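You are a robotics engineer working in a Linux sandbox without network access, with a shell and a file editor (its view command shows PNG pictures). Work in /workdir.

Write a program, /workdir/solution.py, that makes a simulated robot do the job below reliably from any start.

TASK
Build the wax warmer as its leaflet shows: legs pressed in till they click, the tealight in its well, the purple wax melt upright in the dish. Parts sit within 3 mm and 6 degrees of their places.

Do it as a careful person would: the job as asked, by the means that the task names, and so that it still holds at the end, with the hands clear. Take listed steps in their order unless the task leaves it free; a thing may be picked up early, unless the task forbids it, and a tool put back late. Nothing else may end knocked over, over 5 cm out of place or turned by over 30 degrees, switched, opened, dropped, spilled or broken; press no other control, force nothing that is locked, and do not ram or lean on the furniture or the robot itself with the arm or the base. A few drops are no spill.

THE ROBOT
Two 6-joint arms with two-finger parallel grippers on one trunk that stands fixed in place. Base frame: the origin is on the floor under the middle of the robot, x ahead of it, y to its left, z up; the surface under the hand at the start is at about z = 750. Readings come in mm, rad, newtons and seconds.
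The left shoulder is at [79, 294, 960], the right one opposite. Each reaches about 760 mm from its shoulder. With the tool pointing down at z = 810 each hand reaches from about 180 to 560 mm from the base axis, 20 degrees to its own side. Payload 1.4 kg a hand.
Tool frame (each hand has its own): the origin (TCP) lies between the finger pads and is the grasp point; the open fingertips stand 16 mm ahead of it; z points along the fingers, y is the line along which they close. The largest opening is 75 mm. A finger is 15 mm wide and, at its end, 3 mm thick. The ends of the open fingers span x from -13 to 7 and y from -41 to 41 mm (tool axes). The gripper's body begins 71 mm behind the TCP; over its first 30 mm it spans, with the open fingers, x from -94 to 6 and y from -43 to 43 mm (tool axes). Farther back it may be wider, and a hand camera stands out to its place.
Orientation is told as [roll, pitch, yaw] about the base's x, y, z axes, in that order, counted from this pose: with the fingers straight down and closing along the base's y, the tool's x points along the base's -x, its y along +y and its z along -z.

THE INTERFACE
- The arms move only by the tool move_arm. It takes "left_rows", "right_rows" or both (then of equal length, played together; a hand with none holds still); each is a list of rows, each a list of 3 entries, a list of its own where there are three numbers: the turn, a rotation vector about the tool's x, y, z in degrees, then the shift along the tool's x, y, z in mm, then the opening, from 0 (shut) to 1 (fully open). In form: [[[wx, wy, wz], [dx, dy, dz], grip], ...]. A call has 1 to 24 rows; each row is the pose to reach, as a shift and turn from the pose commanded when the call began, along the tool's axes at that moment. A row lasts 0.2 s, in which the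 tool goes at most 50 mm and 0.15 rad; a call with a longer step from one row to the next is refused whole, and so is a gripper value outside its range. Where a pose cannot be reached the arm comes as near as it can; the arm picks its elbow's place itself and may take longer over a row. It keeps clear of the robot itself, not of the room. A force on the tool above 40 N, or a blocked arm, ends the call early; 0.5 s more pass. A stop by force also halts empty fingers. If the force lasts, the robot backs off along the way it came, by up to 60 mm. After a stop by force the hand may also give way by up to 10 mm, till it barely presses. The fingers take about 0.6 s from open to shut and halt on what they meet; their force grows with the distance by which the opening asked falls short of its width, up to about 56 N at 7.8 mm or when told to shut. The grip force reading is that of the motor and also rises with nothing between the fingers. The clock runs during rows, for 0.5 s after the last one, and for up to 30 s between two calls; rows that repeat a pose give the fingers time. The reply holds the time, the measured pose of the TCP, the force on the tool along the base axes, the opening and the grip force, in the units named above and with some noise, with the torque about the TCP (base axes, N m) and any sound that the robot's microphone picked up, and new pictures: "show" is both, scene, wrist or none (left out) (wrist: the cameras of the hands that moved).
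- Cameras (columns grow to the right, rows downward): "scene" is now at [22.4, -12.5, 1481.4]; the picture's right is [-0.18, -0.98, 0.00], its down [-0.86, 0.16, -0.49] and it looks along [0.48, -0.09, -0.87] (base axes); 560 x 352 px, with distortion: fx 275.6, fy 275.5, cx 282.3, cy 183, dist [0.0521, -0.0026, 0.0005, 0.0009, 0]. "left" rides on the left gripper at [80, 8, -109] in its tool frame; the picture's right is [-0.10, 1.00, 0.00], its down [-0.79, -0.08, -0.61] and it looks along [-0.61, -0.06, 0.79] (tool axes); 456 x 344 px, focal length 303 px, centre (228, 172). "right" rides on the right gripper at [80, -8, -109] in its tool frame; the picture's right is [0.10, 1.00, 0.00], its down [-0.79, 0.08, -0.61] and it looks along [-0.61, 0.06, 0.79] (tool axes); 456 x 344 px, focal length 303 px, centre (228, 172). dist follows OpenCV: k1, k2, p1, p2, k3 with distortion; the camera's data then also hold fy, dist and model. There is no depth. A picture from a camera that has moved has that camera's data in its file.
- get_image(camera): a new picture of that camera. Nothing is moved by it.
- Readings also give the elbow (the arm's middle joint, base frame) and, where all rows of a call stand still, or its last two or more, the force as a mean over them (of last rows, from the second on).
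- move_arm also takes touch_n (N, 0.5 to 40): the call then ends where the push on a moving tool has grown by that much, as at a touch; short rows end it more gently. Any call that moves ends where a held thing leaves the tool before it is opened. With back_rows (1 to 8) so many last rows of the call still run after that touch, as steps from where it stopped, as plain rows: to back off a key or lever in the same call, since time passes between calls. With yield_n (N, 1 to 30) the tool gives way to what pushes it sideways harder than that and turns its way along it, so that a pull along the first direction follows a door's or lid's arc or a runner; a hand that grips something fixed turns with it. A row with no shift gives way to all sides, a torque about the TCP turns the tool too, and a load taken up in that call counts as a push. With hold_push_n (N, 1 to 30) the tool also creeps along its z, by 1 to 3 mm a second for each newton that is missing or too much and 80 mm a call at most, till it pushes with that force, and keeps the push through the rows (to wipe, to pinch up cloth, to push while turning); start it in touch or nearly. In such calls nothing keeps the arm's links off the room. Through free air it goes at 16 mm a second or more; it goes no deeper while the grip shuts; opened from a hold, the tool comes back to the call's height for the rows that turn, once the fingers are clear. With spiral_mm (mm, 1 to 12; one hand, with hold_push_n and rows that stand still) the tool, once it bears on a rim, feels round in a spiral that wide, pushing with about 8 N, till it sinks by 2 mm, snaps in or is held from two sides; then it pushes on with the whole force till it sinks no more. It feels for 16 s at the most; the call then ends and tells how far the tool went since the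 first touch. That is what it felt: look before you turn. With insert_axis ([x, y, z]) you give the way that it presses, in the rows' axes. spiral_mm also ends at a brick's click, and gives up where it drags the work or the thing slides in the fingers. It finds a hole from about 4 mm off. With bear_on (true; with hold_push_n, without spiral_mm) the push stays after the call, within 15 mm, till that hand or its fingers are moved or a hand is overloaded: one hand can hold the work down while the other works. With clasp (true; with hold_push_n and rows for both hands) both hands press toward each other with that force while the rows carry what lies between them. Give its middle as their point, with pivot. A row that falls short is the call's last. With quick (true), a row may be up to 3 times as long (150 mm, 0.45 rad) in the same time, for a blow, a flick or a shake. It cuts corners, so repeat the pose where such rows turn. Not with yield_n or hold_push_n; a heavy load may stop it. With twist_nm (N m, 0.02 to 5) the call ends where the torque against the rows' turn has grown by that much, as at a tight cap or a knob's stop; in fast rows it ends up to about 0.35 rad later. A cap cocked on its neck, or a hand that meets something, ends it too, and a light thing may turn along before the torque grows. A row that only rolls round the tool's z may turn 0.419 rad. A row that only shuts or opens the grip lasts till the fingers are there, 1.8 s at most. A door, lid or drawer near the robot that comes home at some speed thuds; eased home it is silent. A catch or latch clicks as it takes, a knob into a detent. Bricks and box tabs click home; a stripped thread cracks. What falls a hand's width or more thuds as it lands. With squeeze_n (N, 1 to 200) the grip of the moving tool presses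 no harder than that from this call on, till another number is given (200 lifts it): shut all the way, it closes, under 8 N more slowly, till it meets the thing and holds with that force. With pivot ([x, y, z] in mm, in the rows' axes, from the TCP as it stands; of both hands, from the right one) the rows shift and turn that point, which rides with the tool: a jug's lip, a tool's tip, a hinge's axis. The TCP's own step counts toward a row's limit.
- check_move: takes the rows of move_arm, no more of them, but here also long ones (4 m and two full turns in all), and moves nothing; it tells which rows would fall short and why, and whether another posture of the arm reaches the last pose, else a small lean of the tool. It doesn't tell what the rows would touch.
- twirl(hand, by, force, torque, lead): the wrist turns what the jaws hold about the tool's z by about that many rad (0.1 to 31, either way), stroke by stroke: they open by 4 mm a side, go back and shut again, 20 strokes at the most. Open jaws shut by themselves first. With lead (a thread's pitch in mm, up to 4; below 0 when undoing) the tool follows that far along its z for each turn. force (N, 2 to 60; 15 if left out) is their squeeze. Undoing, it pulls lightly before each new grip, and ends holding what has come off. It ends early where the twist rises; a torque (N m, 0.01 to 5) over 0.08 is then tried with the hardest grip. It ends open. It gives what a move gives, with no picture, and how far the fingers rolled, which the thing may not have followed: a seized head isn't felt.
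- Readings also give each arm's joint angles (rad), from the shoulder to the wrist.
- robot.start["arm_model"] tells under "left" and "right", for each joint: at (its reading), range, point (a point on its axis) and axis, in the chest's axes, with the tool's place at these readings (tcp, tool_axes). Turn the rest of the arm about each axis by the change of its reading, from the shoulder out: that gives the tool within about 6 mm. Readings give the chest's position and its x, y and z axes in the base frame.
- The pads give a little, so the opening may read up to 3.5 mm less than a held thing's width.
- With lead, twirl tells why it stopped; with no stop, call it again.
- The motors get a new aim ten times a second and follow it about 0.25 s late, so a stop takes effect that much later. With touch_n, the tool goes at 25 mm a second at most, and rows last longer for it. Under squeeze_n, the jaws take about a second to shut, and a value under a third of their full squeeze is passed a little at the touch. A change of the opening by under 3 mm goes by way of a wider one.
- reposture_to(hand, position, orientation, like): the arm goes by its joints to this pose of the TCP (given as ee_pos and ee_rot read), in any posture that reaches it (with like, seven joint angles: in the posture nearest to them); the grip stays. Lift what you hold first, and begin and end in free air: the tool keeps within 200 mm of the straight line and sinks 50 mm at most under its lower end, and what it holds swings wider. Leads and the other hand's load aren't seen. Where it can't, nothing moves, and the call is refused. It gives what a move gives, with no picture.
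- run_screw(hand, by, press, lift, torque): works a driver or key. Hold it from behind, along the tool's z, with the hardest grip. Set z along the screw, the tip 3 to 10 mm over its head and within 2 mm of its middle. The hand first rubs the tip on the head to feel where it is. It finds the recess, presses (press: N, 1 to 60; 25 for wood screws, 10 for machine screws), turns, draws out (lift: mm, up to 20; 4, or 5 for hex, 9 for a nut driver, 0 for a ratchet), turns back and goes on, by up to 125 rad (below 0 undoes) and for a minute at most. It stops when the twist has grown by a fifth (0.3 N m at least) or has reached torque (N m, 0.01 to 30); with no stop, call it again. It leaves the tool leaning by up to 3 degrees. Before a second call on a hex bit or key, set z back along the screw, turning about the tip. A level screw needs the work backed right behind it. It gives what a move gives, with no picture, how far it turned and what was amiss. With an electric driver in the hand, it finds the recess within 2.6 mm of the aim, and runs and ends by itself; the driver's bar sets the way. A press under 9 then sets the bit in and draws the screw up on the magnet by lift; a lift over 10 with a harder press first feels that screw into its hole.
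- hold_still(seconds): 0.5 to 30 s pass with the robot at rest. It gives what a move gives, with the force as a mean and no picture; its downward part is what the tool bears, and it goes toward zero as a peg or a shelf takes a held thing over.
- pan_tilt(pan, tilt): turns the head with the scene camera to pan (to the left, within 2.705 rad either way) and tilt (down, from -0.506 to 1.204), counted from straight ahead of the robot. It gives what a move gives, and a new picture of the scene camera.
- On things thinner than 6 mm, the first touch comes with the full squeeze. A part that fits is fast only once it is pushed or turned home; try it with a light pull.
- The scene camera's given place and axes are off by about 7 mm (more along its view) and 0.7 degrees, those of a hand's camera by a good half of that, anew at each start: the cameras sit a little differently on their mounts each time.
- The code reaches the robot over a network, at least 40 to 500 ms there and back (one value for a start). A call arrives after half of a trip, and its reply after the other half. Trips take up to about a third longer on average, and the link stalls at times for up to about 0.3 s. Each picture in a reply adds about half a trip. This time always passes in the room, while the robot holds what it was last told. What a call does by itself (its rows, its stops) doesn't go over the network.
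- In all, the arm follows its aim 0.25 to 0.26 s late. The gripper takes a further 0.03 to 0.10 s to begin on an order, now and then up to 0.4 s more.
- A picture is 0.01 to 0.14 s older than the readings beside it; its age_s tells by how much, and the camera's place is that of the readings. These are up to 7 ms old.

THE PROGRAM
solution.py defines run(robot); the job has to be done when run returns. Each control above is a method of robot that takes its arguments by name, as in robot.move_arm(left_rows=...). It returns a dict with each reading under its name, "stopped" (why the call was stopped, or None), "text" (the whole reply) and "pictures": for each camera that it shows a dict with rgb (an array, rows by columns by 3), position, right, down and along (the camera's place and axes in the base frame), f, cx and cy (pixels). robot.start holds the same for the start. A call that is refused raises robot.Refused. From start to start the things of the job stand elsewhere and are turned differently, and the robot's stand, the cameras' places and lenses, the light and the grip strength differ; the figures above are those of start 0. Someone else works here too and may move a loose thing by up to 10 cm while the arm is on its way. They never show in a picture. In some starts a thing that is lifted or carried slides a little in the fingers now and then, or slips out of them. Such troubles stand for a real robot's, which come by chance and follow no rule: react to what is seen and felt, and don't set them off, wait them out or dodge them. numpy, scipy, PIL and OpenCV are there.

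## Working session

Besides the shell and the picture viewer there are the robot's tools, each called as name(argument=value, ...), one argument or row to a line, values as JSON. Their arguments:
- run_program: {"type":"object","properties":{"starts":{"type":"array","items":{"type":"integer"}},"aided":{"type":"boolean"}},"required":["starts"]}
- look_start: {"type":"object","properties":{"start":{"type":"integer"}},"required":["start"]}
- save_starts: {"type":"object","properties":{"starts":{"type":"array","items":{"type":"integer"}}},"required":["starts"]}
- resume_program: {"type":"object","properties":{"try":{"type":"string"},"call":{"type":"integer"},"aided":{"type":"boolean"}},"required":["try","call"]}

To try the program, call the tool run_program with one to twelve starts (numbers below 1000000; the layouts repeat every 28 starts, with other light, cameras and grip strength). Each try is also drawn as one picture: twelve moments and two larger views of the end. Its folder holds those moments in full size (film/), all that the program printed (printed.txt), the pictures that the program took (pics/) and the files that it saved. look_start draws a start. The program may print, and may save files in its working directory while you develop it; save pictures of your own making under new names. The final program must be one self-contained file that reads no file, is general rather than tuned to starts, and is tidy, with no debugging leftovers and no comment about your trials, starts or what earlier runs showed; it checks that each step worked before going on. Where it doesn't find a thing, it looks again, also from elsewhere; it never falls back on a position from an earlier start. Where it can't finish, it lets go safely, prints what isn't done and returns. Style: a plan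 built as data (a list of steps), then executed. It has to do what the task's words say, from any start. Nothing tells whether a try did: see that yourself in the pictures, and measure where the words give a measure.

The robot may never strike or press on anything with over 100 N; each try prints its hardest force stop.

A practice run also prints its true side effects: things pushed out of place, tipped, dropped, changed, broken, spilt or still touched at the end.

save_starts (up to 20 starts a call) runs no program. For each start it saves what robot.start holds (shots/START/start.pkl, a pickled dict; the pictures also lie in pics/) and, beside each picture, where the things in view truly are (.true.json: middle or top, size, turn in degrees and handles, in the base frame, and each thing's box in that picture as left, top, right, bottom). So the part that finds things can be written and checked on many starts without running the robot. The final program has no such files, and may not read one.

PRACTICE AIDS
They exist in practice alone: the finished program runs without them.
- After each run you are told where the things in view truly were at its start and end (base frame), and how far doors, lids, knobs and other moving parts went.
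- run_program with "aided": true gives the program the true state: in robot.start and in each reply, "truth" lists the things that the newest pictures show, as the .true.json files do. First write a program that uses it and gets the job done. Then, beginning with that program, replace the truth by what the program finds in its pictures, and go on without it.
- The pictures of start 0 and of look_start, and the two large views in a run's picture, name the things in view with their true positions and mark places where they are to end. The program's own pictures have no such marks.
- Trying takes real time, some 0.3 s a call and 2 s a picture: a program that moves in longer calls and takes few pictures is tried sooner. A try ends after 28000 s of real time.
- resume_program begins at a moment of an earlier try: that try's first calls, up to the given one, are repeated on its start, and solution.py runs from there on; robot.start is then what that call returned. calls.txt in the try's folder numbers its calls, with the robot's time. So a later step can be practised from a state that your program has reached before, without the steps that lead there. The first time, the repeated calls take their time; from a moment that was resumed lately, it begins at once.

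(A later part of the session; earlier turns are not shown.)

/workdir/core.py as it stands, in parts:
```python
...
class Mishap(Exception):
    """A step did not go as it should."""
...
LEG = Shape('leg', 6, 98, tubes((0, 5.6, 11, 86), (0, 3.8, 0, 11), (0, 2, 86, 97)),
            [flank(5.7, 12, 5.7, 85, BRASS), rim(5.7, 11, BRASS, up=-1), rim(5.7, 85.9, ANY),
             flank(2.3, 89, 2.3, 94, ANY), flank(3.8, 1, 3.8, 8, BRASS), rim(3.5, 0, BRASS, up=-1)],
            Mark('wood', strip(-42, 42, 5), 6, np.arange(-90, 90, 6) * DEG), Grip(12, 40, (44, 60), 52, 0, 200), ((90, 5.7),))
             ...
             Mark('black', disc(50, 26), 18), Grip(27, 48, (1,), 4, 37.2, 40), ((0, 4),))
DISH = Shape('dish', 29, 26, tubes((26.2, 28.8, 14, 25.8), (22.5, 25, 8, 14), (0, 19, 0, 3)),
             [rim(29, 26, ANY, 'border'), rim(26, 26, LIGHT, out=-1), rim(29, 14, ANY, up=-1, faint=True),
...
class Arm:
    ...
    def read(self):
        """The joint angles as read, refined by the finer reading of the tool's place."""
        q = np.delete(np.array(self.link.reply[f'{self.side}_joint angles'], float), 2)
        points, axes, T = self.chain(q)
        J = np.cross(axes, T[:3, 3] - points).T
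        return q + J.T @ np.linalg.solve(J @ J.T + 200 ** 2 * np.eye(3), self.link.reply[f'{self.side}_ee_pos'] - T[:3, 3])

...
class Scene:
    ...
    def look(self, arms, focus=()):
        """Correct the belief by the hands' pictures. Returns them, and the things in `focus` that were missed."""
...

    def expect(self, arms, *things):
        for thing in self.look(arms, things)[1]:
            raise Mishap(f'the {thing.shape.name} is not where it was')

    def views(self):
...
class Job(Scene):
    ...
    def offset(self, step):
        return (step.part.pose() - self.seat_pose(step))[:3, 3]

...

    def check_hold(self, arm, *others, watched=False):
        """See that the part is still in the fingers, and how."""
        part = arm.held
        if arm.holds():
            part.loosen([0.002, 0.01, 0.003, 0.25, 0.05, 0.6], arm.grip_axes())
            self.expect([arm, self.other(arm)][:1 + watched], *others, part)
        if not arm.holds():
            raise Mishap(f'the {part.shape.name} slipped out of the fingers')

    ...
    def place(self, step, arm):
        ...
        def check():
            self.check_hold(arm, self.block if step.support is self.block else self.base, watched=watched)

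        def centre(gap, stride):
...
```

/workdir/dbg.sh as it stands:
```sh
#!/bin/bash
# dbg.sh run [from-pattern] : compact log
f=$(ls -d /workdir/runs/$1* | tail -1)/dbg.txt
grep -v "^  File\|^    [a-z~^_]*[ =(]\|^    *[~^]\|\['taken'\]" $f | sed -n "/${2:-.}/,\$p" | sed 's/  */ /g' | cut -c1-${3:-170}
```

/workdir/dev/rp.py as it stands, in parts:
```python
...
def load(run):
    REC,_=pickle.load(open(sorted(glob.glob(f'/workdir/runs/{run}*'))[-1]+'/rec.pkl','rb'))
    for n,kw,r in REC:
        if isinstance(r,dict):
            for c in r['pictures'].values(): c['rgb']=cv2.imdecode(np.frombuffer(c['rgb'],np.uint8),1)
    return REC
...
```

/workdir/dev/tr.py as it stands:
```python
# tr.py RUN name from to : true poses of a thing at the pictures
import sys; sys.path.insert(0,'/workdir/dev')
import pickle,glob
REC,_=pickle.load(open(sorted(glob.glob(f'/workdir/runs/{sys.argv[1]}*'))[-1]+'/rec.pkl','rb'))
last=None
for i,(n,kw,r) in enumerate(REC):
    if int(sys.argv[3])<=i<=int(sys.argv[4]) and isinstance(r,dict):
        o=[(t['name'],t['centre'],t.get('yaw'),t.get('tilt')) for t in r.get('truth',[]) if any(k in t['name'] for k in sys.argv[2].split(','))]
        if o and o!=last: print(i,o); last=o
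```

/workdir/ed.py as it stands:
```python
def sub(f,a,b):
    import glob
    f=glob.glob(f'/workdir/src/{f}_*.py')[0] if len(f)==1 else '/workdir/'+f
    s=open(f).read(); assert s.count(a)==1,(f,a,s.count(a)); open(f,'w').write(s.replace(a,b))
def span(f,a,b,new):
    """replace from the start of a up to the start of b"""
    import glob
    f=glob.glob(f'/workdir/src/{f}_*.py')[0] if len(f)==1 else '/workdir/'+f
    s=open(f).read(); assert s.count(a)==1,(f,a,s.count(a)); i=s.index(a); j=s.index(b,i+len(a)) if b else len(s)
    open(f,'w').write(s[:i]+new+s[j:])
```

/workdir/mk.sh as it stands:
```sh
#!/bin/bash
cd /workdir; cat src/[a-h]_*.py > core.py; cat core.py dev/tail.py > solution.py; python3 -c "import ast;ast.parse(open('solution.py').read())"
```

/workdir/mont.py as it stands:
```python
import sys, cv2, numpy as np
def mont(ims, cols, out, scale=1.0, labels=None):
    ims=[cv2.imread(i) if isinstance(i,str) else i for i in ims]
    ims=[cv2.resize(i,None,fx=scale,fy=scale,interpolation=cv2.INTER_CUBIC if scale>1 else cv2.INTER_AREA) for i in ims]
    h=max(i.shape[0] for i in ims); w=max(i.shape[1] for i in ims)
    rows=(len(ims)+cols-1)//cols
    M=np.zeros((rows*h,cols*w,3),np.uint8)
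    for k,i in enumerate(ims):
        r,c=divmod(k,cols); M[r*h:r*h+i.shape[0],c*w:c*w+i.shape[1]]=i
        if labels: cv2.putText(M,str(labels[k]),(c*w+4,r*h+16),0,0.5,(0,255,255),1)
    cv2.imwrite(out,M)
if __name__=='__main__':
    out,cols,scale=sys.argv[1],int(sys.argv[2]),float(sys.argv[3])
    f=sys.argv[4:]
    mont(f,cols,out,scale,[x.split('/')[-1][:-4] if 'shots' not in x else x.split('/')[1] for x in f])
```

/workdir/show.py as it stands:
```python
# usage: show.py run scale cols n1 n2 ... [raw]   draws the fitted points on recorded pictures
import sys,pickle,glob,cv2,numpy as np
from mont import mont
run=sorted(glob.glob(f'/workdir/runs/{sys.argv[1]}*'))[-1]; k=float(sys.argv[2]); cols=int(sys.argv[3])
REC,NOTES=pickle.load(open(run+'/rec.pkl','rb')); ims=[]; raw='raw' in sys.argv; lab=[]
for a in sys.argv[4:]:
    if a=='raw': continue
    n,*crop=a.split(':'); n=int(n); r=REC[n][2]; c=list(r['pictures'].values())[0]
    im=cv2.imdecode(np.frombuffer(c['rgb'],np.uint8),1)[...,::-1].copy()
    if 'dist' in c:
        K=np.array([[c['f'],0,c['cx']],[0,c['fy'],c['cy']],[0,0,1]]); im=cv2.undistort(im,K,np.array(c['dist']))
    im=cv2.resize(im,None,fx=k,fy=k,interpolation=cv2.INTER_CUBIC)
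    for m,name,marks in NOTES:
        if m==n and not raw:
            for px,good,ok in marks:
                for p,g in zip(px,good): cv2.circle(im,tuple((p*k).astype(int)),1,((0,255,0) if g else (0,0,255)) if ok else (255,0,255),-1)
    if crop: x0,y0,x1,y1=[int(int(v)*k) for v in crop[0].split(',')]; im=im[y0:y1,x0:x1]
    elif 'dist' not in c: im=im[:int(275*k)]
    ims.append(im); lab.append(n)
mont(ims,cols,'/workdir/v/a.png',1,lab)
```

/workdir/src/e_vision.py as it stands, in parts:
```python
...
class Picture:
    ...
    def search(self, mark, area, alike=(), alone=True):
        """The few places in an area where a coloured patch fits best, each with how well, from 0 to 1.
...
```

View /workdir/v/a.png

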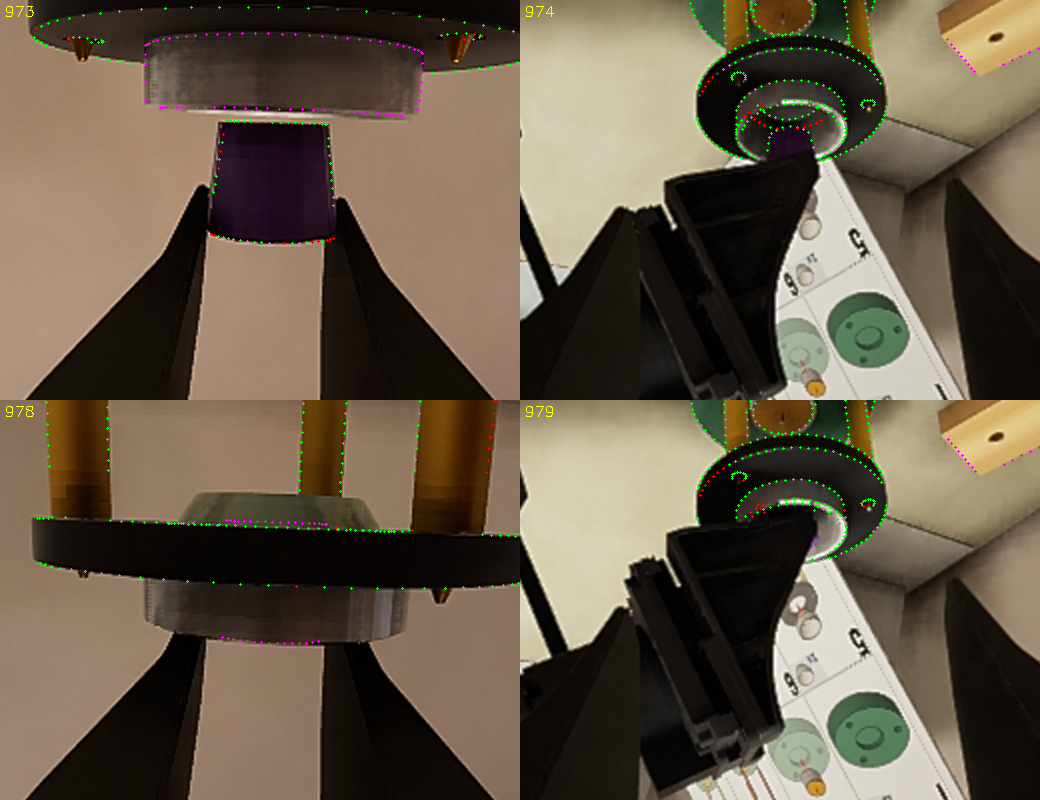

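```bash
cd /workdir && python3 - <<'E'
from ed import *
sub('b', "(22.5, 25, 8, 14), (0, 19, 0, 3))", "(22.5, 25, 8, 14), (19, 21, 3, 8), (0, 19, 0, 3))")
sub('g', """    def expect(self, arms, *things):
        for thing in self.look(arms, things)[1]:
            raise Mishap(f'the {thing.shape.name} is not where it was')
""", """    def expect(self, arms, *things, excused=None):
        for thing in self.look(arms, things)[1]:
            if thing is not excused:
                raise Mishap(f'the {thing.shape.name} is not where it was')
""")
sub('h', '''    def check_hold(self, arm, *others, watched=False):
        """See that the part is still in the fingers, and how."""''', '''    def check_hold(self, arm, *others, watched=False, sunk=False):
        """See that the part is still in the fingers, and how. One that is sunk in its seat need not show."""''')
sub('h', "[:1 + watched], *others, part)", "[:1 + watched], *others, part, excused=part if sunk else None)")
sub('h', """            self.check_hold(arm, self.block if step.support is self.block else self.base, watched=watched)
""", """            sunk = step.part.shape is not LEG and self.offset(step)[2] < step.depth / 2
            self.check_hold(arm, self.block if step.support is self.block else self.base, watched=watched, sunk=sunk)
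""")
E
./mk.sh
```

```text
(no output)
```

run_program(
  starts=[41,38,35,34,28,29,30,32],
  aided=true,
)

```text
start 41: the program ran to its end; ended at 763 s after 404 calls; force stops 0; side effects: none; picture: runs/033_start41/film.png
truly, at the start (base frame, mm): warmer base middle [484.0, -36.0, 761.0], turned 152.0 degrees; beeswax tealight middle [323.0, -177.0, 758.0], turned -27.0 degrees; dish ring middle [274.0, 146.0, 768.0], turned -83.0 degrees; warmer dish middle [233.0, -32.0, 763.0], turned 150.0 degrees; wax melt middle [377.0, 30.0, 762.0], turned 5.0 degrees; warmer leg middle [433.0, 198.0, 810.0], turned 92.0 degrees; warmer leg middle [435.0, 148.0, 810.0], turned 92.0 degrees; warmer leg middle [437.0, 98.0, 810.0], turned 92.0 degrees; ring rest middle [274.0, 146.0, 757.0], turned -103.0 degrees; leg block middle [435.0, 148.0, 761.0], turned -88.0 degrees; wax warmer leaflet middle [494.0, -360.0, 883.0], turned -90.0 degrees
truly, at the end (base frame, mm): warmer base middle [484.0, -36.0, 761.0], turned 152.0 degrees; beeswax tealight middle [484.0, -36.0, 775.0], turned -4.0 degrees; dish ring middle [485.0, -36.0, 851.0], turned -87.0 degrees; warmer dish middle [485.0, -36.0, 854.0], turned 34.0 degrees; wax melt middle [484.0, -37.0, 858.0], turned 8.0 degrees; warmer leg middle [463.0, -1.0, 810.0], turned 71.0 degrees; warmer leg middle [465.0, -72.0, 810.0], turned 33.0 degrees; warmer leg middle [525.0, -34.0, 810.0], turned 42.0 degrees; wick pin middle [179.0, 521.0, 807.0], turned 90.0 degrees; pin block middle [180.0, 520.0, 767.0], turned -90.0 degrees; ball mould leaflet middle [389.0, 660.0, 883.0], turned -90.0 degrees; clamp ring middle [50.0, 535.0, 767.0], turned 90.0 degrees; upper mould half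 middle [20.0, 650.0, 774.0], turned 90.0 degrees; mould tube middle [212.0, -827.0, 809.0], turned 90.0 degrees; mould tube middle [268.0, -827.0, 809.0], turned 90.0 degrees; wax warmer leaflet middle [494.0, -360.0, 883.0], turned -90.0 degrees

start 38: the program ran to its end; ended at 696 s after 423 calls; force stops 0; side effects: none; picture: runs/033_start38/film.png
truly, at the start (base frame, mm): warmer base middle [449.0, -93.0, 761.0], turned -67.0 degrees; beeswax tealight middle [329.0, -162.0, 758.0], turned -167.0 degrees; dish ring middle [331.0, 67.0, 768.0], turned -98.0 degrees; warmer dish middle [303.0, -416.0, 763.0], turned 125.0 degrees; wax melt middle [336.0, -296.0, 762.0], turned -115.0 degrees; warmer leg middle [581.0, 65.0, 810.0], turned 92.0 degrees; warmer leg middle [583.0, 15.0, 810.0], turned 92.0 degrees; warmer leg middle [585.0, -35.0, 810.0], turned 92.0 degrees; wick pin middle [229.0, 471.0, 807.0], turned 90.0 degrees; pin block middle [230.0, 470.0, 767.0], turned -90.0 degrees; ball mould leaflet middle [439.0, 610.0, 883.0], turned -90.0 degrees; wax warmer leaflet middle [473.0, -400.0, 883.0], turned -90.0 degrees; ring rest middle [331.0, 67.0, 757.0], turned -118.0 degrees; leg block middle [583.0, 15.0, 761.0], turned -88.0 degrees
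truly, at the end (base frame, mm): warmer base middle [450.0, -92.0, 761.0], turned -67.0 degrees; beeswax tealight middle [449.0, -93.0, 775.0], turned -153.0 degrees; dish ring middle [451.0, -92.0, 851.0], turned -68.0 degrees; warmer dish middle [450.0, -93.0, 854.0], turned -162.0 degrees; wax melt middle [450.0, -93.0, 858.0], turned -92.0 degrees; warmer leg middle [445.0, -133.0, 810.0], turned 34.0 degrees; warmer leg middle [488.0, -77.0, 810.0], turned 62.0 degrees; warmer leg middle [417.0, -67.0, 810.0], turned 74.0 degrees; wick pin middle [229.0, 471.0, 807.0], turned 90.0 degrees; pin block middle [230.0, 470.0, 767.0], turned -90.0 degrees; ball mould leaflet middle [439.0, 610.0, 883.0], turned -90.0 degrees; wax warmer leaflet middle [473.0, -400.0, 883.0], turned -90.0 degrees; mould tube middle [262.0, -877.0, 809.0], turned 90.0 degrees

start 35: the program ran to its end; ended at 841 s after 464 calls; force stops 0; side effects: none; picture: runs/033_start35/film.png
truly, at the start (base frame, mm): warmer base middle [526.0, -19.0, 761.0], turned -93.0 degrees; beeswax tealight middle [312.0, -48.0, 758.0], turned 132.0 degrees; dish ring middle [353.0, 177.0, 768.0], turned -47.0 degrees; warmer dish middle [298.0, -333.0, 763.0], turned 100.0 degrees; wax melt middle [406.0, -74.0, 762.0], turned 52.0 degrees; warmer leg middle [510.0, 201.0, 810.0], turned 107.0 degrees; warmer leg middle [525.0, 153.0, 810.0], turned 107.0 degrees; warmer leg middle [539.0, 105.0, 810.0], turned 107.0 degrees; ring rest middle [353.0, 177.0, 757.0], turned -67.0 degrees; leg block middle [525.0, 153.0, 761.0], turned -73.0 degrees; wax warmer leaflet middle [539.0, -331.0, 883.0], turned -87.0 degrees
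truly, at the end (base frame, mm): warmer base middle [526.0, -18.0, 761.0], turned -93.0 degrees; beeswax tealight middle [526.0, -18.0, 775.0], turned 158.0 degrees; dish ring middle [527.0, -19.0, 851.0], turned -93.0 degrees; warmer dish middle [526.0, -19.0, 854.0], turned -158.0 degrees; wax melt middle [526.0, -17.0, 858.0], turned 67.0 degrees; warmer leg middle [504.0, -53.0, 810.0], turned 81.0 degrees; warmer leg middle [508.0, 18.0, 810.0], turned 76.0 degrees; wick pin middle [229.0, 521.0, 807.0], turned 90.0 degrees; pin block middle [230.0, 520.0, 767.0], turned -90.0 degrees; ball mould leaflet middle [438.0, 660.0, 883.0], turned -90.0 degrees; mould tube middle [262.0, -827.0, 809.0], turned 90.0 degrees; mould tube middle [318.0, -827.0, 809.0], turned 90.0 degrees; wax warmer leaflet middle [539.0, -331.0, 883.0], turned -87.0 degrees; mould tube middle [262.0, -883.0, 809.0], turned 90.0 degrees; mould tube middle [318.0, -883.0, 809.0], turned 90.0 degrees
the right arm was stopped in row 1 (right hand): the held thing left the tool; the commanded pose is now the measured one; trying again

start 34: the program ran to its end; ended at 400 s after 144 calls; force stops 0; side effects: none; picture: runs/033_start34/film.png
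truly, at the start (base frame, mm): warmer base middle [432.0, -12.0, 761.0], turned 175.0 degrees; beeswax tealight middle [220.0, -301.0, 758.0], turned 103.0 degrees; dish ring middle [228.0, 161.0, 768.0], turned -59.0 degrees; warmer dish middle [224.0, -166.0, 763.0], turned -11.0 degrees; wax melt middle [365.0, 88.0, 762.0], turned 103.0 degrees; warmer leg middle [391.0, 255.0, 810.0], turned 88.0 degrees; warmer leg middle [390.0, 205.0, 810.0], turned 88.0 degrees; warmer leg middle [388.0, 155.0, 810.0], turned 88.0 degrees; leg block middle [390.0, 205.0, 761.0], turned -92.0 degrees; ring rest middle [228.0, 161.0, 757.0], turned -79.0 degrees; wax warmer leaflet middle [441.0, -306.0, 883.0], turned -88.0 degrees; wick pin middle [129.0, 571.0, 807.0], turned 90.0 degrees; pin block middle [130.0, 570.0, 767.0], turned -90.0 degrees
truly, at the end (base frame, mm): warmer base middle [432.0, -12.0, 761.0], turned 175.0 degrees; beeswax tealight middle [300.0, -223.0, 769.0], turned -29.0 degrees; dish ring middle [228.0, 161.0, 768.0], turned -59.0 degrees; warmer dish middle [224.0, -166.0, 763.0], turned -11.0 degrees; wax melt middle [365.0, 88.0, 762.0], turned 103.0 degrees; warmer leg middle [391.0, 255.0, 810.0], turned 88.0 degrees; warmer leg middle [390.0, 205.0, 810.0], turned 88.0 degrees; warmer leg middle [388.0, 155.0, 810.0], turned 88.0 degrees; pin block middle [130.0, 570.0, 767.0], turned -90.0 degrees; ball mould leaflet middle [338.0, 710.0, 883.0], turned -90.0 degrees; clamp ring middle [0.0, 585.0, 767.0], turned 90.0 degrees; mould tube middle [218.0, -777.0, 809.0], turned 90.0 degrees; mould tube middle [162.0, -777.0, 809.0], turned 90.0 degrees; wax warmer leaflet middle [441.0, -306.0, 883.0], turned -88.0 degrees; upper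 mould half middle [-30.0, 700.0, 774.0], turned 90.0 degrees; mould tube middle [218.0, -833.0, 809.0], turned 90.0 degrees
the left arm was out of reach; trying again
the right arm was stopped in row 12 (right hand): the held thing left the tool; the commanded pose is now the measured one; trying again
no hand can bring the tealight to its place; trying again
no hand can bring the tealight to its place; trying again
no hand can bring the tealight to its place; trying again
no hand can bring the tealight to its place; trying again
no hand can bring the tealight to its place; trying again
giving up: no hand can bring the tealight to its place
not done: tealight in its well; first leg pressed in; second leg pressed in; third leg pressed in; ring on the legs; dish in the ring; melt in the dish

start 28: the program ran to its end; ended at 807 s after 397 calls; force stops 0; side effects: none; picture: runs/033_start28/film.png
truly, at the start (base frame, mm): warmer base middle [543.0, 9.0, 761.0], turned -145.0 degrees; beeswax tealight middle [374.0, -13.0, 758.0], turned 112.0 degrees; dish ring middle [370.0, 161.0, 768.0], turned -54.0 degrees; warmer dish middle [356.0, -363.0, 763.0], turned -20.0 degrees; wax melt middle [328.0, -123.0, 762.0], turned -17.0 degrees; warmer leg middle [520.0, 251.0, 810.0], turned 82.0 degrees; warmer leg middle [514.0, 201.0, 810.0], turned 82.0 degrees; warmer leg middle [507.0, 151.0, 810.0], turned 82.0 degrees; wick pin middle [229.0, 571.0, 807.0], turned 90.0 degrees; pin block middle [230.0, 570.0, 767.0], turned -90.0 degrees; wax warmer leaflet middle [523.0, -304.0, 883.0], turned -90.0 degrees; ball mould leaflet middle [438.0, 710.0, 883.0], turned -90.0 degrees; ring rest middle [370.0, 161.0, 757.0], turned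 -74.0 degrees; leg block middle [514.0, 201.0, 761.0], turned -98.0 degrees
truly, at the end (base frame, mm): warmer base middle [544.0, 9.0, 761.0], turned -145.0 degrees; beeswax tealight middle [543.0, 9.0, 775.0], turned 128.0 degrees; dish ring middle [544.0, 9.0, 851.0], turned -24.0 degrees; warmer dish middle [544.0, 8.0, 854.0], turned 25.0 degrees; wax melt middle [544.0, 9.0, 858.0], turned 9.0 degrees; warmer leg middle [503.0, 5.0, 810.0], turned 53.0 degrees; warmer leg middle [561.0, 46.0, 810.0], turned -7.0 degrees; wick pin middle [229.0, 571.0, 807.0], turned 90.0 degrees; pin block middle [230.0, 570.0, 767.0], turned -90.0 degrees; mould tube middle [262.0, -777.0, 809.0], turned 90.0 degrees; ball mould leaflet middle [438.0, 710.0, 883.0], turned -90.0 degrees; mould tube middle [318.0, -777.0, 809.0], turned 90.0 degrees; mould tube middle [262.0, -833.0, 809.0], turned 90.0 degrees; mould tube middle [318.0, -833.0, 809.0], turned 90.0 degrees; tube block middle [290.0, -805.0, 761.0], turned -90.0 degrees; thumb nut middle [170.0, -830.0, 758.0], turned 90.0 degrees

start 29: the program ran to its end; ended at 404 s after 172 calls; force stops 0; side effects: none; picture: runs/033_start29/film.png
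truly, at the start (base frame, mm): warmer base middle [519.0, -101.0, 761.0], turned 72.0 degrees; beeswax tealight middle [343.0, -426.0, 758.0], turned -101.0 degrees; dish ring middle [365.0, 86.0, 768.0], turned -39.0 degrees; warmer dish middle [325.0, -329.0, 763.0], turned -123.0 degrees; wax melt middle [343.0, -211.0, 762.0], turned 40.0 degrees; warmer leg middle [487.0, 112.0, 810.0], turned 115.0 degrees; warmer leg middle [508.0, 66.0, 810.0], turned 115.0 degrees; warmer leg middle [530.0, 21.0, 810.0], turned 115.0 degrees; wick pin middle [229.0, 471.0, 807.0], turned 90.0 degrees; pin block middle [230.0, 470.0, 767.0], turned -90.0 degrees; ball mould leaflet middle [439.0, 610.0, 883.0], turned -90.0 degrees; wax warmer leaflet middle [535.0, -400.0, 883.0], turned -90.0 degrees; ring rest middle [365.0, 86.0, 757.0], turned -59.0 degrees; leg block middle [508.0, 66.0, 761.0], turned -65.0 degrees
truly, at the end (base frame, mm): warmer base middle [519.0, -101.0, 761.0], turned 72.0 degrees; beeswax tealight middle [518.0, -101.0, 775.0], turned -51.0 degrees; dish ring middle [363.0, 86.0, 768.0], turned -40.0 degrees; warmer dish middle [325.0, -329.0, 763.0], turned -123.0 degrees; wax melt middle [343.0, -211.0, 762.0], turned 40.0 degrees; warmer leg middle [492.0, 19.0, 756.0], turned 24.0 degrees; warmer leg middle [508.0, 66.0, 810.0], turned 115.0 degrees; warmer leg middle [530.0, 21.0, 810.0], turned 115.0 degrees; wick pin middle [229.0, 471.0, 807.0], turned 90.0 degrees; pin block middle [230.0, 470.0, 767.0], turned -90.0 degrees; ball mould leaflet middle [439.0, 610.0, 883.0], turned -90.0 degrees; wax warmer leaflet middle [535.0, -400.0, 883.0], turned -90.0 degrees; mould tube middle [318.0, -877.0, 809.0], turned 90.0 degrees
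the left arm was stopped in row 7 (left hand): the held thing left the tool; the commanded pose is now the measured one; trying again
the right arm was stopped in row 13 (right hand): the held thing left the tool; the commanded pose is now the measured one; trying again
no hand can bring the leg to its place; trying again
no hand can bring the leg to its place; trying again
no hand can bring the leg to its place; trying again
no hand can bring the leg to its place; trying again
no hand can bring the leg to its place; trying again
giving up: no hand can bring the leg to its place
not done: first leg pressed in; second leg pressed in; third leg pressed in; ring on the legs; dish in the ring; melt in the dish

start 30: the program ran to its end; ended at 724 s after 392 calls; force stops 0; side effects: none; picture: runs/033_start30/film.png
truly, at the start (base frame, mm): warmer base middle [499.0, -111.0, 761.0], turned -84.0 degrees; beeswax tealight middle [378.0, -420.0, 758.0], turned 140.0 degrees; dish ring middle [379.0, 64.0, 768.0], turned -76.0 degrees; warmer dish middle [342.0, -55.0, 763.0], turned 126.0 degrees; wax melt middle [382.0, -153.0, 762.0], turned -74.0 degrees; warmer leg middle [508.0, 145.0, 810.0], turned 118.0 degrees; warmer leg middle [531.0, 101.0, 810.0], turned 118.0 degrees; warmer leg middle [554.0, 57.0, 810.0], turned 118.0 degrees; ring rest middle [379.0, 64.0, 757.0], turned -96.0 degrees; leg block middle [531.0, 101.0, 761.0], turned -62.0 degrees; wax warmer leaflet middle [544.0, -410.0, 883.0], turned -90.0 degrees; pin block middle [230.0, 470.0, 767.0], turned -90.0 degrees
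truly, at the end (base frame, mm): warmer base middle [499.0, -111.0, 761.0], turned -84.0 degrees; beeswax tealight middle [499.0, -111.0, 775.0], turned 175.0 degrees; dish ring middle [500.0, -111.0, 851.0], turned -84.0 degrees; warmer dish middle [500.0, -110.0, 854.0], turned 110.0 degrees; wax melt middle [499.0, -110.0, 858.0], turned -70.0 degrees; warmer leg middle [540.0, -106.0, 810.0], turned 96.0 degrees; warmer leg middle [482.0, -148.0, 810.0], turned 76.0 degrees; warmer leg middle [475.0, -77.0, 810.0], turned 97.0 degrees; wick pin middle [229.0, 471.0, 807.0], turned 90.0 degrees; pin block middle [230.0, 470.0, 767.0], turned -90.0 degrees; ball mould leaflet middle [438.0, 610.0, 883.0], turned -90.0 degrees; wax warmer leaflet middle [544.0, -410.0, 883.0], turned -90.0 degrees; mould tube middle [262.0, -877.0, 809.0], turned 90.0 degrees; mould tube middle [318.0, -877.0, 809.0], turned 90.0 degrees

start 32: the program ran to its end; ended at 1037 s after 529 calls; force stops 0; side effects: none; picture: runs/033_start32/film.png
truly, at the start (base frame, mm): warmer base middle [496.0, -43.0, 761.0], turned -55.0 degrees; beeswax tealight middle [296.0, -179.0, 758.0], turned -114.0 degrees; dish ring middle [279.0, 126.0, 768.0], turned -96.0 degrees; warmer dish middle [317.0, -94.0, 763.0], turned -114.0 degrees; wax melt middle [323.0, -295.0, 762.0], turned -177.0 degrees; warmer leg middle [472.0, 196.0, 810.0], turned 102.0 degrees; warmer leg middle [483.0, 147.0, 810.0], turned 102.0 degrees; warmer leg middle [493.0, 98.0, 810.0], turned 102.0 degrees; pin block middle [180.0, 520.0, 767.0], turned -90.0 degrees; ball mould leaflet middle [388.0, 660.0, 883.0], turned -90.0 degrees; clamp ring middle [50.0, 535.0, 767.0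], turned 90.0 degrees; wax warmer leaflet middle [494.0, -360.0, 883.0], turned -90.0 degrees; ring rest middle [279.0, 126.0, 757.0], turned -116.0 degrees; leg block middle [483.0, 147.0, 761.0], turned -78.0 degrees
truly, at the end (base frame, mm): warmer base middle [495.0, -43.0, 761.0], turned -56.0 degrees; beeswax tealight middle [496.0, -43.0, 775.0], turned -92.0 degrees; dish ring middle [495.0, -43.0, 851.0], turned -55.0 degrees; warmer dish middle [495.0, -44.0, 854.0], turned -127.0 degrees; wax melt middle [497.0, -44.0, 858.0], turned -141.0 degrees; warmer leg middle [459.0, -25.0, 810.0], turned 85.0 degrees; warmer leg middle [499.0, -84.0, 810.0], turned -33.0 degrees; warmer leg middle [530.0, -20.0, 810.0], turned 60.0 degrees; wick pin middle [179.0, 521.0, 807.0], turned 90.0 degrees; pin block middle [180.0, 520.0, 767.0], turned -90.0 degrees; ball mould leaflet middle [388.0, 660.0, 883.0], turned -90.0 degrees; clamp ring middle [50.0, 535.0, 767.0], turned 90.0 degrees; mould tube middle [212.0, -827.0, 809.0], turned 90.0 degrees; mould tube middle [268.0, -827.0, 809.0], turned 90.0 degrees; wax warmer leaflet middle [494.0, -360.0, 883.0], turned -90.0 degrees; mould tube middle [212.0, -883.0, 809.0], turned 90.0 degrees
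```

```bash
cd /workdir && for r in 033_start34 033_start29; do ./dbg.sh $r | grep -B3 -m3 "MISHAP" | cut -c1-150; ./dbg.sh $r | grep "GRASP\|WEIGH" | cut -c1-150; done; python3 dev/tr.py 033_start34 "beeswax" 1 144 | cut -c1-100 | tail -7;  python3 dev/tr.py 033_start29 "warmer leg" 100 172 | cut -c1-200 | tail -7
```

```text
 #51 r n3 p [426.6 -8.7 812.1] F [0 0 0] w 36.7 
 #52 l n24 p [ 197.4 80.9 1054. ] F [0 1 0] w 74.9 
 #53 l n18 p [ 161.4 39.8 1012.3] F [ 0 -1 1] w 74.9 ['left hand out of reach, approached as far as the arm can: row 6 (row 6: the arm would meet the 
MISHAP the left arm was out of reach
--
GRASP held tealight in its well [432.2 -22.5 767. ]
place cpu 21
 #62 r n24 p [ 311.9 -397.5 1056.5] F [0 0 1] w 18.1 stopped in row 12 (right hand): the held thing left the tool; the commanded pose is now the measu
MISHAP the right arm was stopped in row 12 (right hand): the held thing left the tool; the commanded pose is now the measured one
--
 #137 r n11 p [ 144. -42.9 1059. ] F [ 0 -1 0] w 75.0 
 #138 r n24 p [ 239.7 -500.9 1055.8] F [ 0 -1 1] w 75.0 
 #139 r n3 p [ 202.5 -529. 1054.9] F [ 0 -1 0] w 75.0 
MISHAP no hand can bring the tealight to its place
GRASP tealight in its well right pitch -10 h 24 head -40 q [-0.3 0.3 2.5 0.5 1.5 0.4] to [433.6 -21. 767.1] cpu 15
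GRASP held tealight in its well [432.2 -22.5 767. ]
 WEIGH tealight merit 5.1 middle [ 281.7 -476.6 758. ] tilt 180 dir -168 on None cpu 32
GRASP tealight put down right pitch -135 h 1 head -60 q [-0.5 0.3 2.9 -0.7 1.9 0.4] to [ 294.7 -241.2 769. ] cpu 45
 WEIGH tealight merit 3.0 middle [431.8 -22.7 765.5] tilt 172 dir -157 on None cpu 55
 WEIGH tealight merit -0.6 middle [431.6 -22.8 765.4] tilt 172 dir -157 on None cpu 61
 WEIGH tealight merit -0.7 middle [431.6 -22.8 765.4] tilt 172 dir -157 on None cpu 65
 WEIGH tealight merit 2.0 middle [171.4 376.9 760.1] tilt 68 dir -176 on None cpu 68
place cpu 28
 #104 l n5 p [484.8 117.7 845.9] F [ 0 -1 -1] w 12.3 
 #105 l n14 p [497.9 102.7 956.4] F [ 0 -1 1] w 0.0 stopped in row 7 (left hand): the held thing left the tool; the commanded pose is now the measured
MISHAP the left arm was stopped in row 7 (left hand): the held thing left the tool; the commanded pose is now the measured one
--
place cpu 50
 #149 r n5 p [436.3 52. 802.5] F [ 1 0 -1] w 10.9 
 #150 r n24 p [472.7 30.9 884.1] F [-1 -1 1] w 0.0 stopped in row 13 (right hand): the held thing left the tool; the commanded pose is now the measure
MISHAP the right arm was stopped in row 13 (right hand): the held thing left the tool; the commanded pose is now the measured one
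--
 #165 l n20 p [ 176.5 530.1 1051.2] F [ 0 -1 -1] w 74.6 
 #166 r n7 p [ 273.4 -140.7 1060.1] F [ 0 -1 -1] w 74.9 
 #167 r n20 p [ 199.3 -528.9 1056.5] F [1 0 1] w 74.9 
MISHAP no hand can bring the leg to its place
GRASP tealight in its well right pitch 25 h 24 head -30 q [-0.4 0.3 2.4 -0. 1.6 0.1] to [ 522.8 -109. 766.9] cpu 13
GRASP first leg pressed in left pitch 40 h 60 head -26 q [ 0.4 0.5 2. -0. 1.6 -0. ] to [550.7 -84.9 760.9] cpu 26
 WEIGH leg merit 1.0 middle [470.8 114.1 755.7] tilt 90 dir -160 on None cpu 40
 WEIGH leg merit 9.4 middle [437.4 62.5 755.8] tilt 90 dir -79 on None cpu 45
GRASP first leg pressed in right pitch 65 h 72 head -79 q [0.5 1. 1.4 0.6 1.2 1.9] to [551.1 -86.4 760.8] cpu 47
 WEIGH leg merit 6.7 middle [495.2 6. 755.8] tilt 90 dir -67 on None cpu 61
94 [('beeswax tealight', [288.0, -465.0, 789.0], 109.0, 0)]
95 [('beeswax tealight', [307.0, -228.0, 870.0], -32.0, 90)]
96 [('beeswax tealight', [303.0, -224.0, 822.0], -34.0, 91)]
97 [('beeswax tealight', [303.0, -224.0, 821.0], -34.0, 91)]
99 [('beeswax tealight', [308.0, -227.0, 798.0], -31.0, 90)]
100 [('beeswax tealight', [300.0, -224.0, 779.0], -31.0, 90)]
101 [('beeswax tealight', [300.0, -223.0, 769.0], -29.0, 90)]
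100 [('warmer leg', [487.0, 112.0, 810.0], 115.0, 0), ('warmer leg', [508.0, 66.0, 810.0], 115.0, 0), ('warmer leg', [530.0, 21.0, 810.0], 115.0, 0)]
103 [('warmer leg', [488.0, 113.0, 810.0], 115.0, 1), ('warmer leg', [508.0, 66.0, 810.0], 115.0, 0), ('warmer leg', [530.0, 21.0, 810.0], 115.0, 0)]
104 [('warmer leg', [486.0, 113.0, 813.0], 120.0, 1), ('warmer leg', [508.0, 66.0, 810.0], 115.0, 0), ('warmer leg', [530.0, 21.0, 810.0], 115.0, 0)]
105 [('warmer leg', [432.0, 73.0, 756.0], -168.0, 90), ('warmer leg', [508.0, 66.0, 810.0], 115.0, 0), ('warmer leg', [530.0, 21.0, 810.0], 115.0, 0)]
148 [('warmer leg', [431.0, 73.0, 756.0], -171.0, 90), ('warmer leg', [508.0, 66.0, 810.0], 115.0, 0), ('warmer leg', [530.0, 21.0, 810.0], 115.0, 0)]
149 [('warmer leg', [431.0, 71.0, 785.0], -175.0, 89), ('warmer leg', [508.0, 66.0, 810.0], 115.0, 0), ('warmer leg', [530.0, 21.0, 810.0], 115.0, 0)]
150 [('warmer leg', [492.0, 19.0, 756.0], 24.0, 90), ('warmer leg', [508.0, 66.0, 810.0], 115.0, 0), ('warmer leg', [530.0, 21.0, 810.0], 115.0, 0)]
```

```bash
cd /workdir && for d in runs/0[12][0-9]_* runs/03*; do f=$d/dbg.txt; [ -f $f ] || continue; s=$(awk '/^GRASP|^INJECT [a-z]* [0-9]/{ n=$2; if (n=="first"||n=="second"||n=="third") n="leg"; if (n!="held") printf "%s", substr(n,1,1)} /^MISHAP.*(held thing left|slipped out)/{printf "!"}' $f); case "$s" in *!*) echo -n "$(basename $d):$s  ";; *) ok=$((ok+1));; esac; done; echo; echo "runs without a drop: $ok"; ./dbg.sh 033_start29 | grep -B8 -m1 "MISHAP" | cut -c1-150;  ./dbg.sh 033_start34 | grep -m1 "would meet" | cut -c1-50; grep -m1 "would meet" runs/033_start34/dbg.txt | cut -c60-420
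```

```text
017_start0:t!!tllllllll  018_start0:t!t  020_start2:tlllrdm!m  020_start4:tlllr!  021_start4:t!tlllrd!dm  022_start3:tlllr!r!rdm  024_start13:tlllrrdm!  024_start17:tlllrd!ddm  027_start0:mm!mrrrrltlllrdm!mm!m!mmm  027_start9:mmr!rrrlt  031_start9:t!t!ttttlllrddm  032_start3:tlllr!r!rdm!m!mmm!mm  033_start29:tl!l!  033_start34:t!t  033_start35:tlllrd!dm  
runs without a drop: 45
 #97 l n5 p [488.5 117.7 836.6] F [0 0 1] w 39.9 
 pic #99 l leg(69 100 d1.3)
 #100 l n5 p [487.2 117.8 816. ] F [0 0 0] w 39.9 
 pic #102 l leg(77 100 d0.9)
 #103 l n2 p [486.6 117.4 815.5] F [ 0 0 -1] w 11.1 
place cpu 28
 #104 l n5 p [484.8 117.7 845.9] F [ 0 -1 -1] w 12.3 
 #105 l n14 p [497.9 102.7 956.4] F [ 0 -1 1] w 0.0 stopped in row 7 (left hand): the held thing left the tool; the commanded pose is now the measured
MISHAP the left arm was stopped in row 7 (left hand): the held thing left the tool; the commanded pose is now the measured one
 #53 l n18 p [ 161.4 39.8 1012.3] F [ 0 -1 1] w 74
'left hand out of reach, approached as far as the arm can: row 6 (row 6: the arm would meet the other arm; short by 5.0 mm and 0.035 rad)']
```

```bash
cd /workdir && cat > dev/drops.py <<'E'
import sys,glob,pickle,re,numpy as np
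for d in sorted(sum([glob.glob(f'/workdir/runs/{p}*') for p in sys.argv[1:]],[])):
    try: txt=open(d+'/dbg.txt').read()
    except: continue
    if 'held thing left' not in txt: continue
    R,_=pickle.load(open(d+'/rec.pkl','rb'))
    for i,(n,kw,r) in enumerate(R):
        if isinstance(r,dict) and n=='move_arm' and 'held thing left' in (r['stopped'] or ''):
            side='left' if 'left_rows' in kw else 'right'
            g=max(j for j in range(i) if R[j][0]=='move_arm' and 'squeeze_n' in R[j][1])
            moves=[j for j in range(g+1,i+1) if R[j][0]=='move_arm' and side+'_rows' in R[j][1]]
            p0=np.array(R[g][2][side+'_ee_pos']); p=np.array(r[side+'_ee_pos'])
            th=[t for t in R[g][2].get('truth',[]) if any(k in t['name'] for k in ('tealight','warmer leg','dish ring','warmer dish','melt'))]
            if not th: continue
            t=min(th,key=lambda t:np.linalg.norm(np.array(t['centre'])-p0))
            prev=[x for x in R[i-1][2].get('truth',[])]
            end=[x for x in r.get('truth',[]) if x['name']==t['name']]
            e=max(end,key=lambda x:x.get('tilt',0)) if end else {}
            print(d[14:], i, t['name'][-5:], 'move',len(moves), re.search(r'row (\d+)',r['stopped'])[1]+'/'+str(len(kw[side+'_rows'])), 'dt %.1f'%(r['time_s']-R[g][2]['time_s']), 'up %.0f'%(p[2]-p0[2]), 'far %.0f'%np.linalg.norm((p-p0)[:2]), '-> tilt',e.get('tilt'), 'z', e and e['centre'][2], 'off %.0f'%np.linalg.norm(np.array(e['centre'][:2])-p[:2]) if e else '')
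E
python3 dev/drops.py 017 018 02 03
```

```text
017_start0 48 light move 2 8/9 dt 4.0 up 72 far 102 -> tilt 0 z 758.0 off 95
018_start0 52 r leg move 1 2/2 dt 8.1 up 0 far 0 -> tilt 0 z 810.0 off 434
020_start2 387  melt move 2 9/21 dt 5.4 up 192 far 42 -> tilt 0 z 762.0 off 27
020_start4 268  ring move 2 12/20 dt 5.3 up 234 far 219 -> tilt 17 z 768.0 off 99
021_start4 51 light move 1 5/5 dt 2.5 up 33 far 2 -> tilt 0 z 758.0 off 4
021_start4 333  dish move 1 5/5 dt 2.7 up 37 far 4 -> tilt 0 z 763.0 off 11
022_start3 280  ring move 2 8/20 dt 4.4 up 141 far 18 -> tilt 11 z 763.0 off 31
022_start3 329  ring move 2 16/22 dt 5.6 up 141 far 160 -> tilt 15 z 767.0 off 62
024_start13 458  melt move 2 8/9 dt 4.3 up 150 far 63 -> tilt 180 z 762.0 off 105
024_start17 328  dish move 2 7/13 dt 6.8 up 114 far 58 -> tilt 0 z 763.0 off 49
027_start0 103  melt move 3 7/7 dt 10.4 up 51 far 6 -> tilt 180 z 762.0 off 22
027_start0 789  melt move 2 22/24 dt 7.1 up 90 far 409 -> tilt 83 z 763.0 off 64
027_start0 1085  melt move 136 13/13 dt 290.2 up 288 far 54 -> tilt 83 z 764.0 off 166
027_start0 1121  melt move 3 13/14 dt 11.6 up 84 far 467 -> tilt 180 z 762.0 off 9
027_start9 145  ring move 2 13/13 dt 5.3 up 55 far 281 -> tilt 0 z 754.0 off 30
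031_start9 46 light move 2 24/24 dt 7.5 up 40 far 183 -> tilt 0 z 758.0 off 37
031_start9 86 light move 3 2/2 dt 9.6 up 48 far 196 -> tilt 0 z 758.0 off 32
032_start3 606  ring move 147 6/6 dt 452.0 up 106 far 170 -> tilt 10 z 860.0 off 45
032_start3 647  ring move 1 4/5 dt 1.3 up 7 far 2 -> tilt 0 z 851.0 off 42
032_start3 808  melt move 2 9/9 dt 4.2 up 159 far 104 -> tilt 83 z 763.0 off 101
032_start3 847  melt move 2 17/24 dt 5.9 up 122 far 106 -> tilt 180 z 762.0 off 70
032_start3 986  melt move 15 18/23 dt 59.2 up 181 far 94 -> tilt 180 z 762.0 off 134
033_start29 105 r leg move 2 7/14 dt 4.0 up 141 far 19 -> tilt 90 z 756.0 off 72
033_start29 150 r leg move 2 13/24 dt 5.3 up 111 far 42 -> tilt 90 z 756.0 off 23
033_start34 62 light move 9 12/24 dt 54.3 up 286 far 129 -> tilt 0 z 758.0 off 69
033_start35 314  dish move 2 1/24 dt 3.0 up 37 far 1 -> tilt 0 z 763.0 off 7
```

```bash
cd /workdir && ./dbg.sh 033_start34 | grep "identify\|WEIGH\|\[None" | cut -c1-130; n=$(./dbg.sh 033_start34 | grep "\[None" | sed -n 2p | sed 's/.*#\([0-9]*\).*/\1/'); python3 show.py 033_start34 2 2 $n:150,60,450,300 raw
```

```text
 pic #66 s [wax 0.89 0.00] [None 0.95 0.69]
identify at [ 280. -470. 766.] 0
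 WEIGH tealight merit 5.1 middle [ 281.7 -476.6 758. ] tilt 180 dir -168 on None cpu 32
 pic #107 s [wax 0.00 0.00] [None 0.69 0.60]
identify at [431.5 -22.9 767. ] 54
 WEIGH tealight merit 3.0 middle [431.8 -22.7 765.5] tilt 172 dir -157 on None cpu 55
identify at [181. 214. 766.] 0
 WEIGH tealight merit -0.6 middle [431.6 -22.8 765.4] tilt 172 dir -157 on None cpu 61
identify at [181. 331. 766.] 0
 WEIGH tealight merit -0.7 middle [431.6 -22.8 765.4] tilt 172 dir -157 on None cpu 65
identify at [181. 382. 766.] 0
 WEIGH tealight merit 2.0 middle [171.4 376.9 760.1] tilt 68 dir -176 on None cpu 68
```

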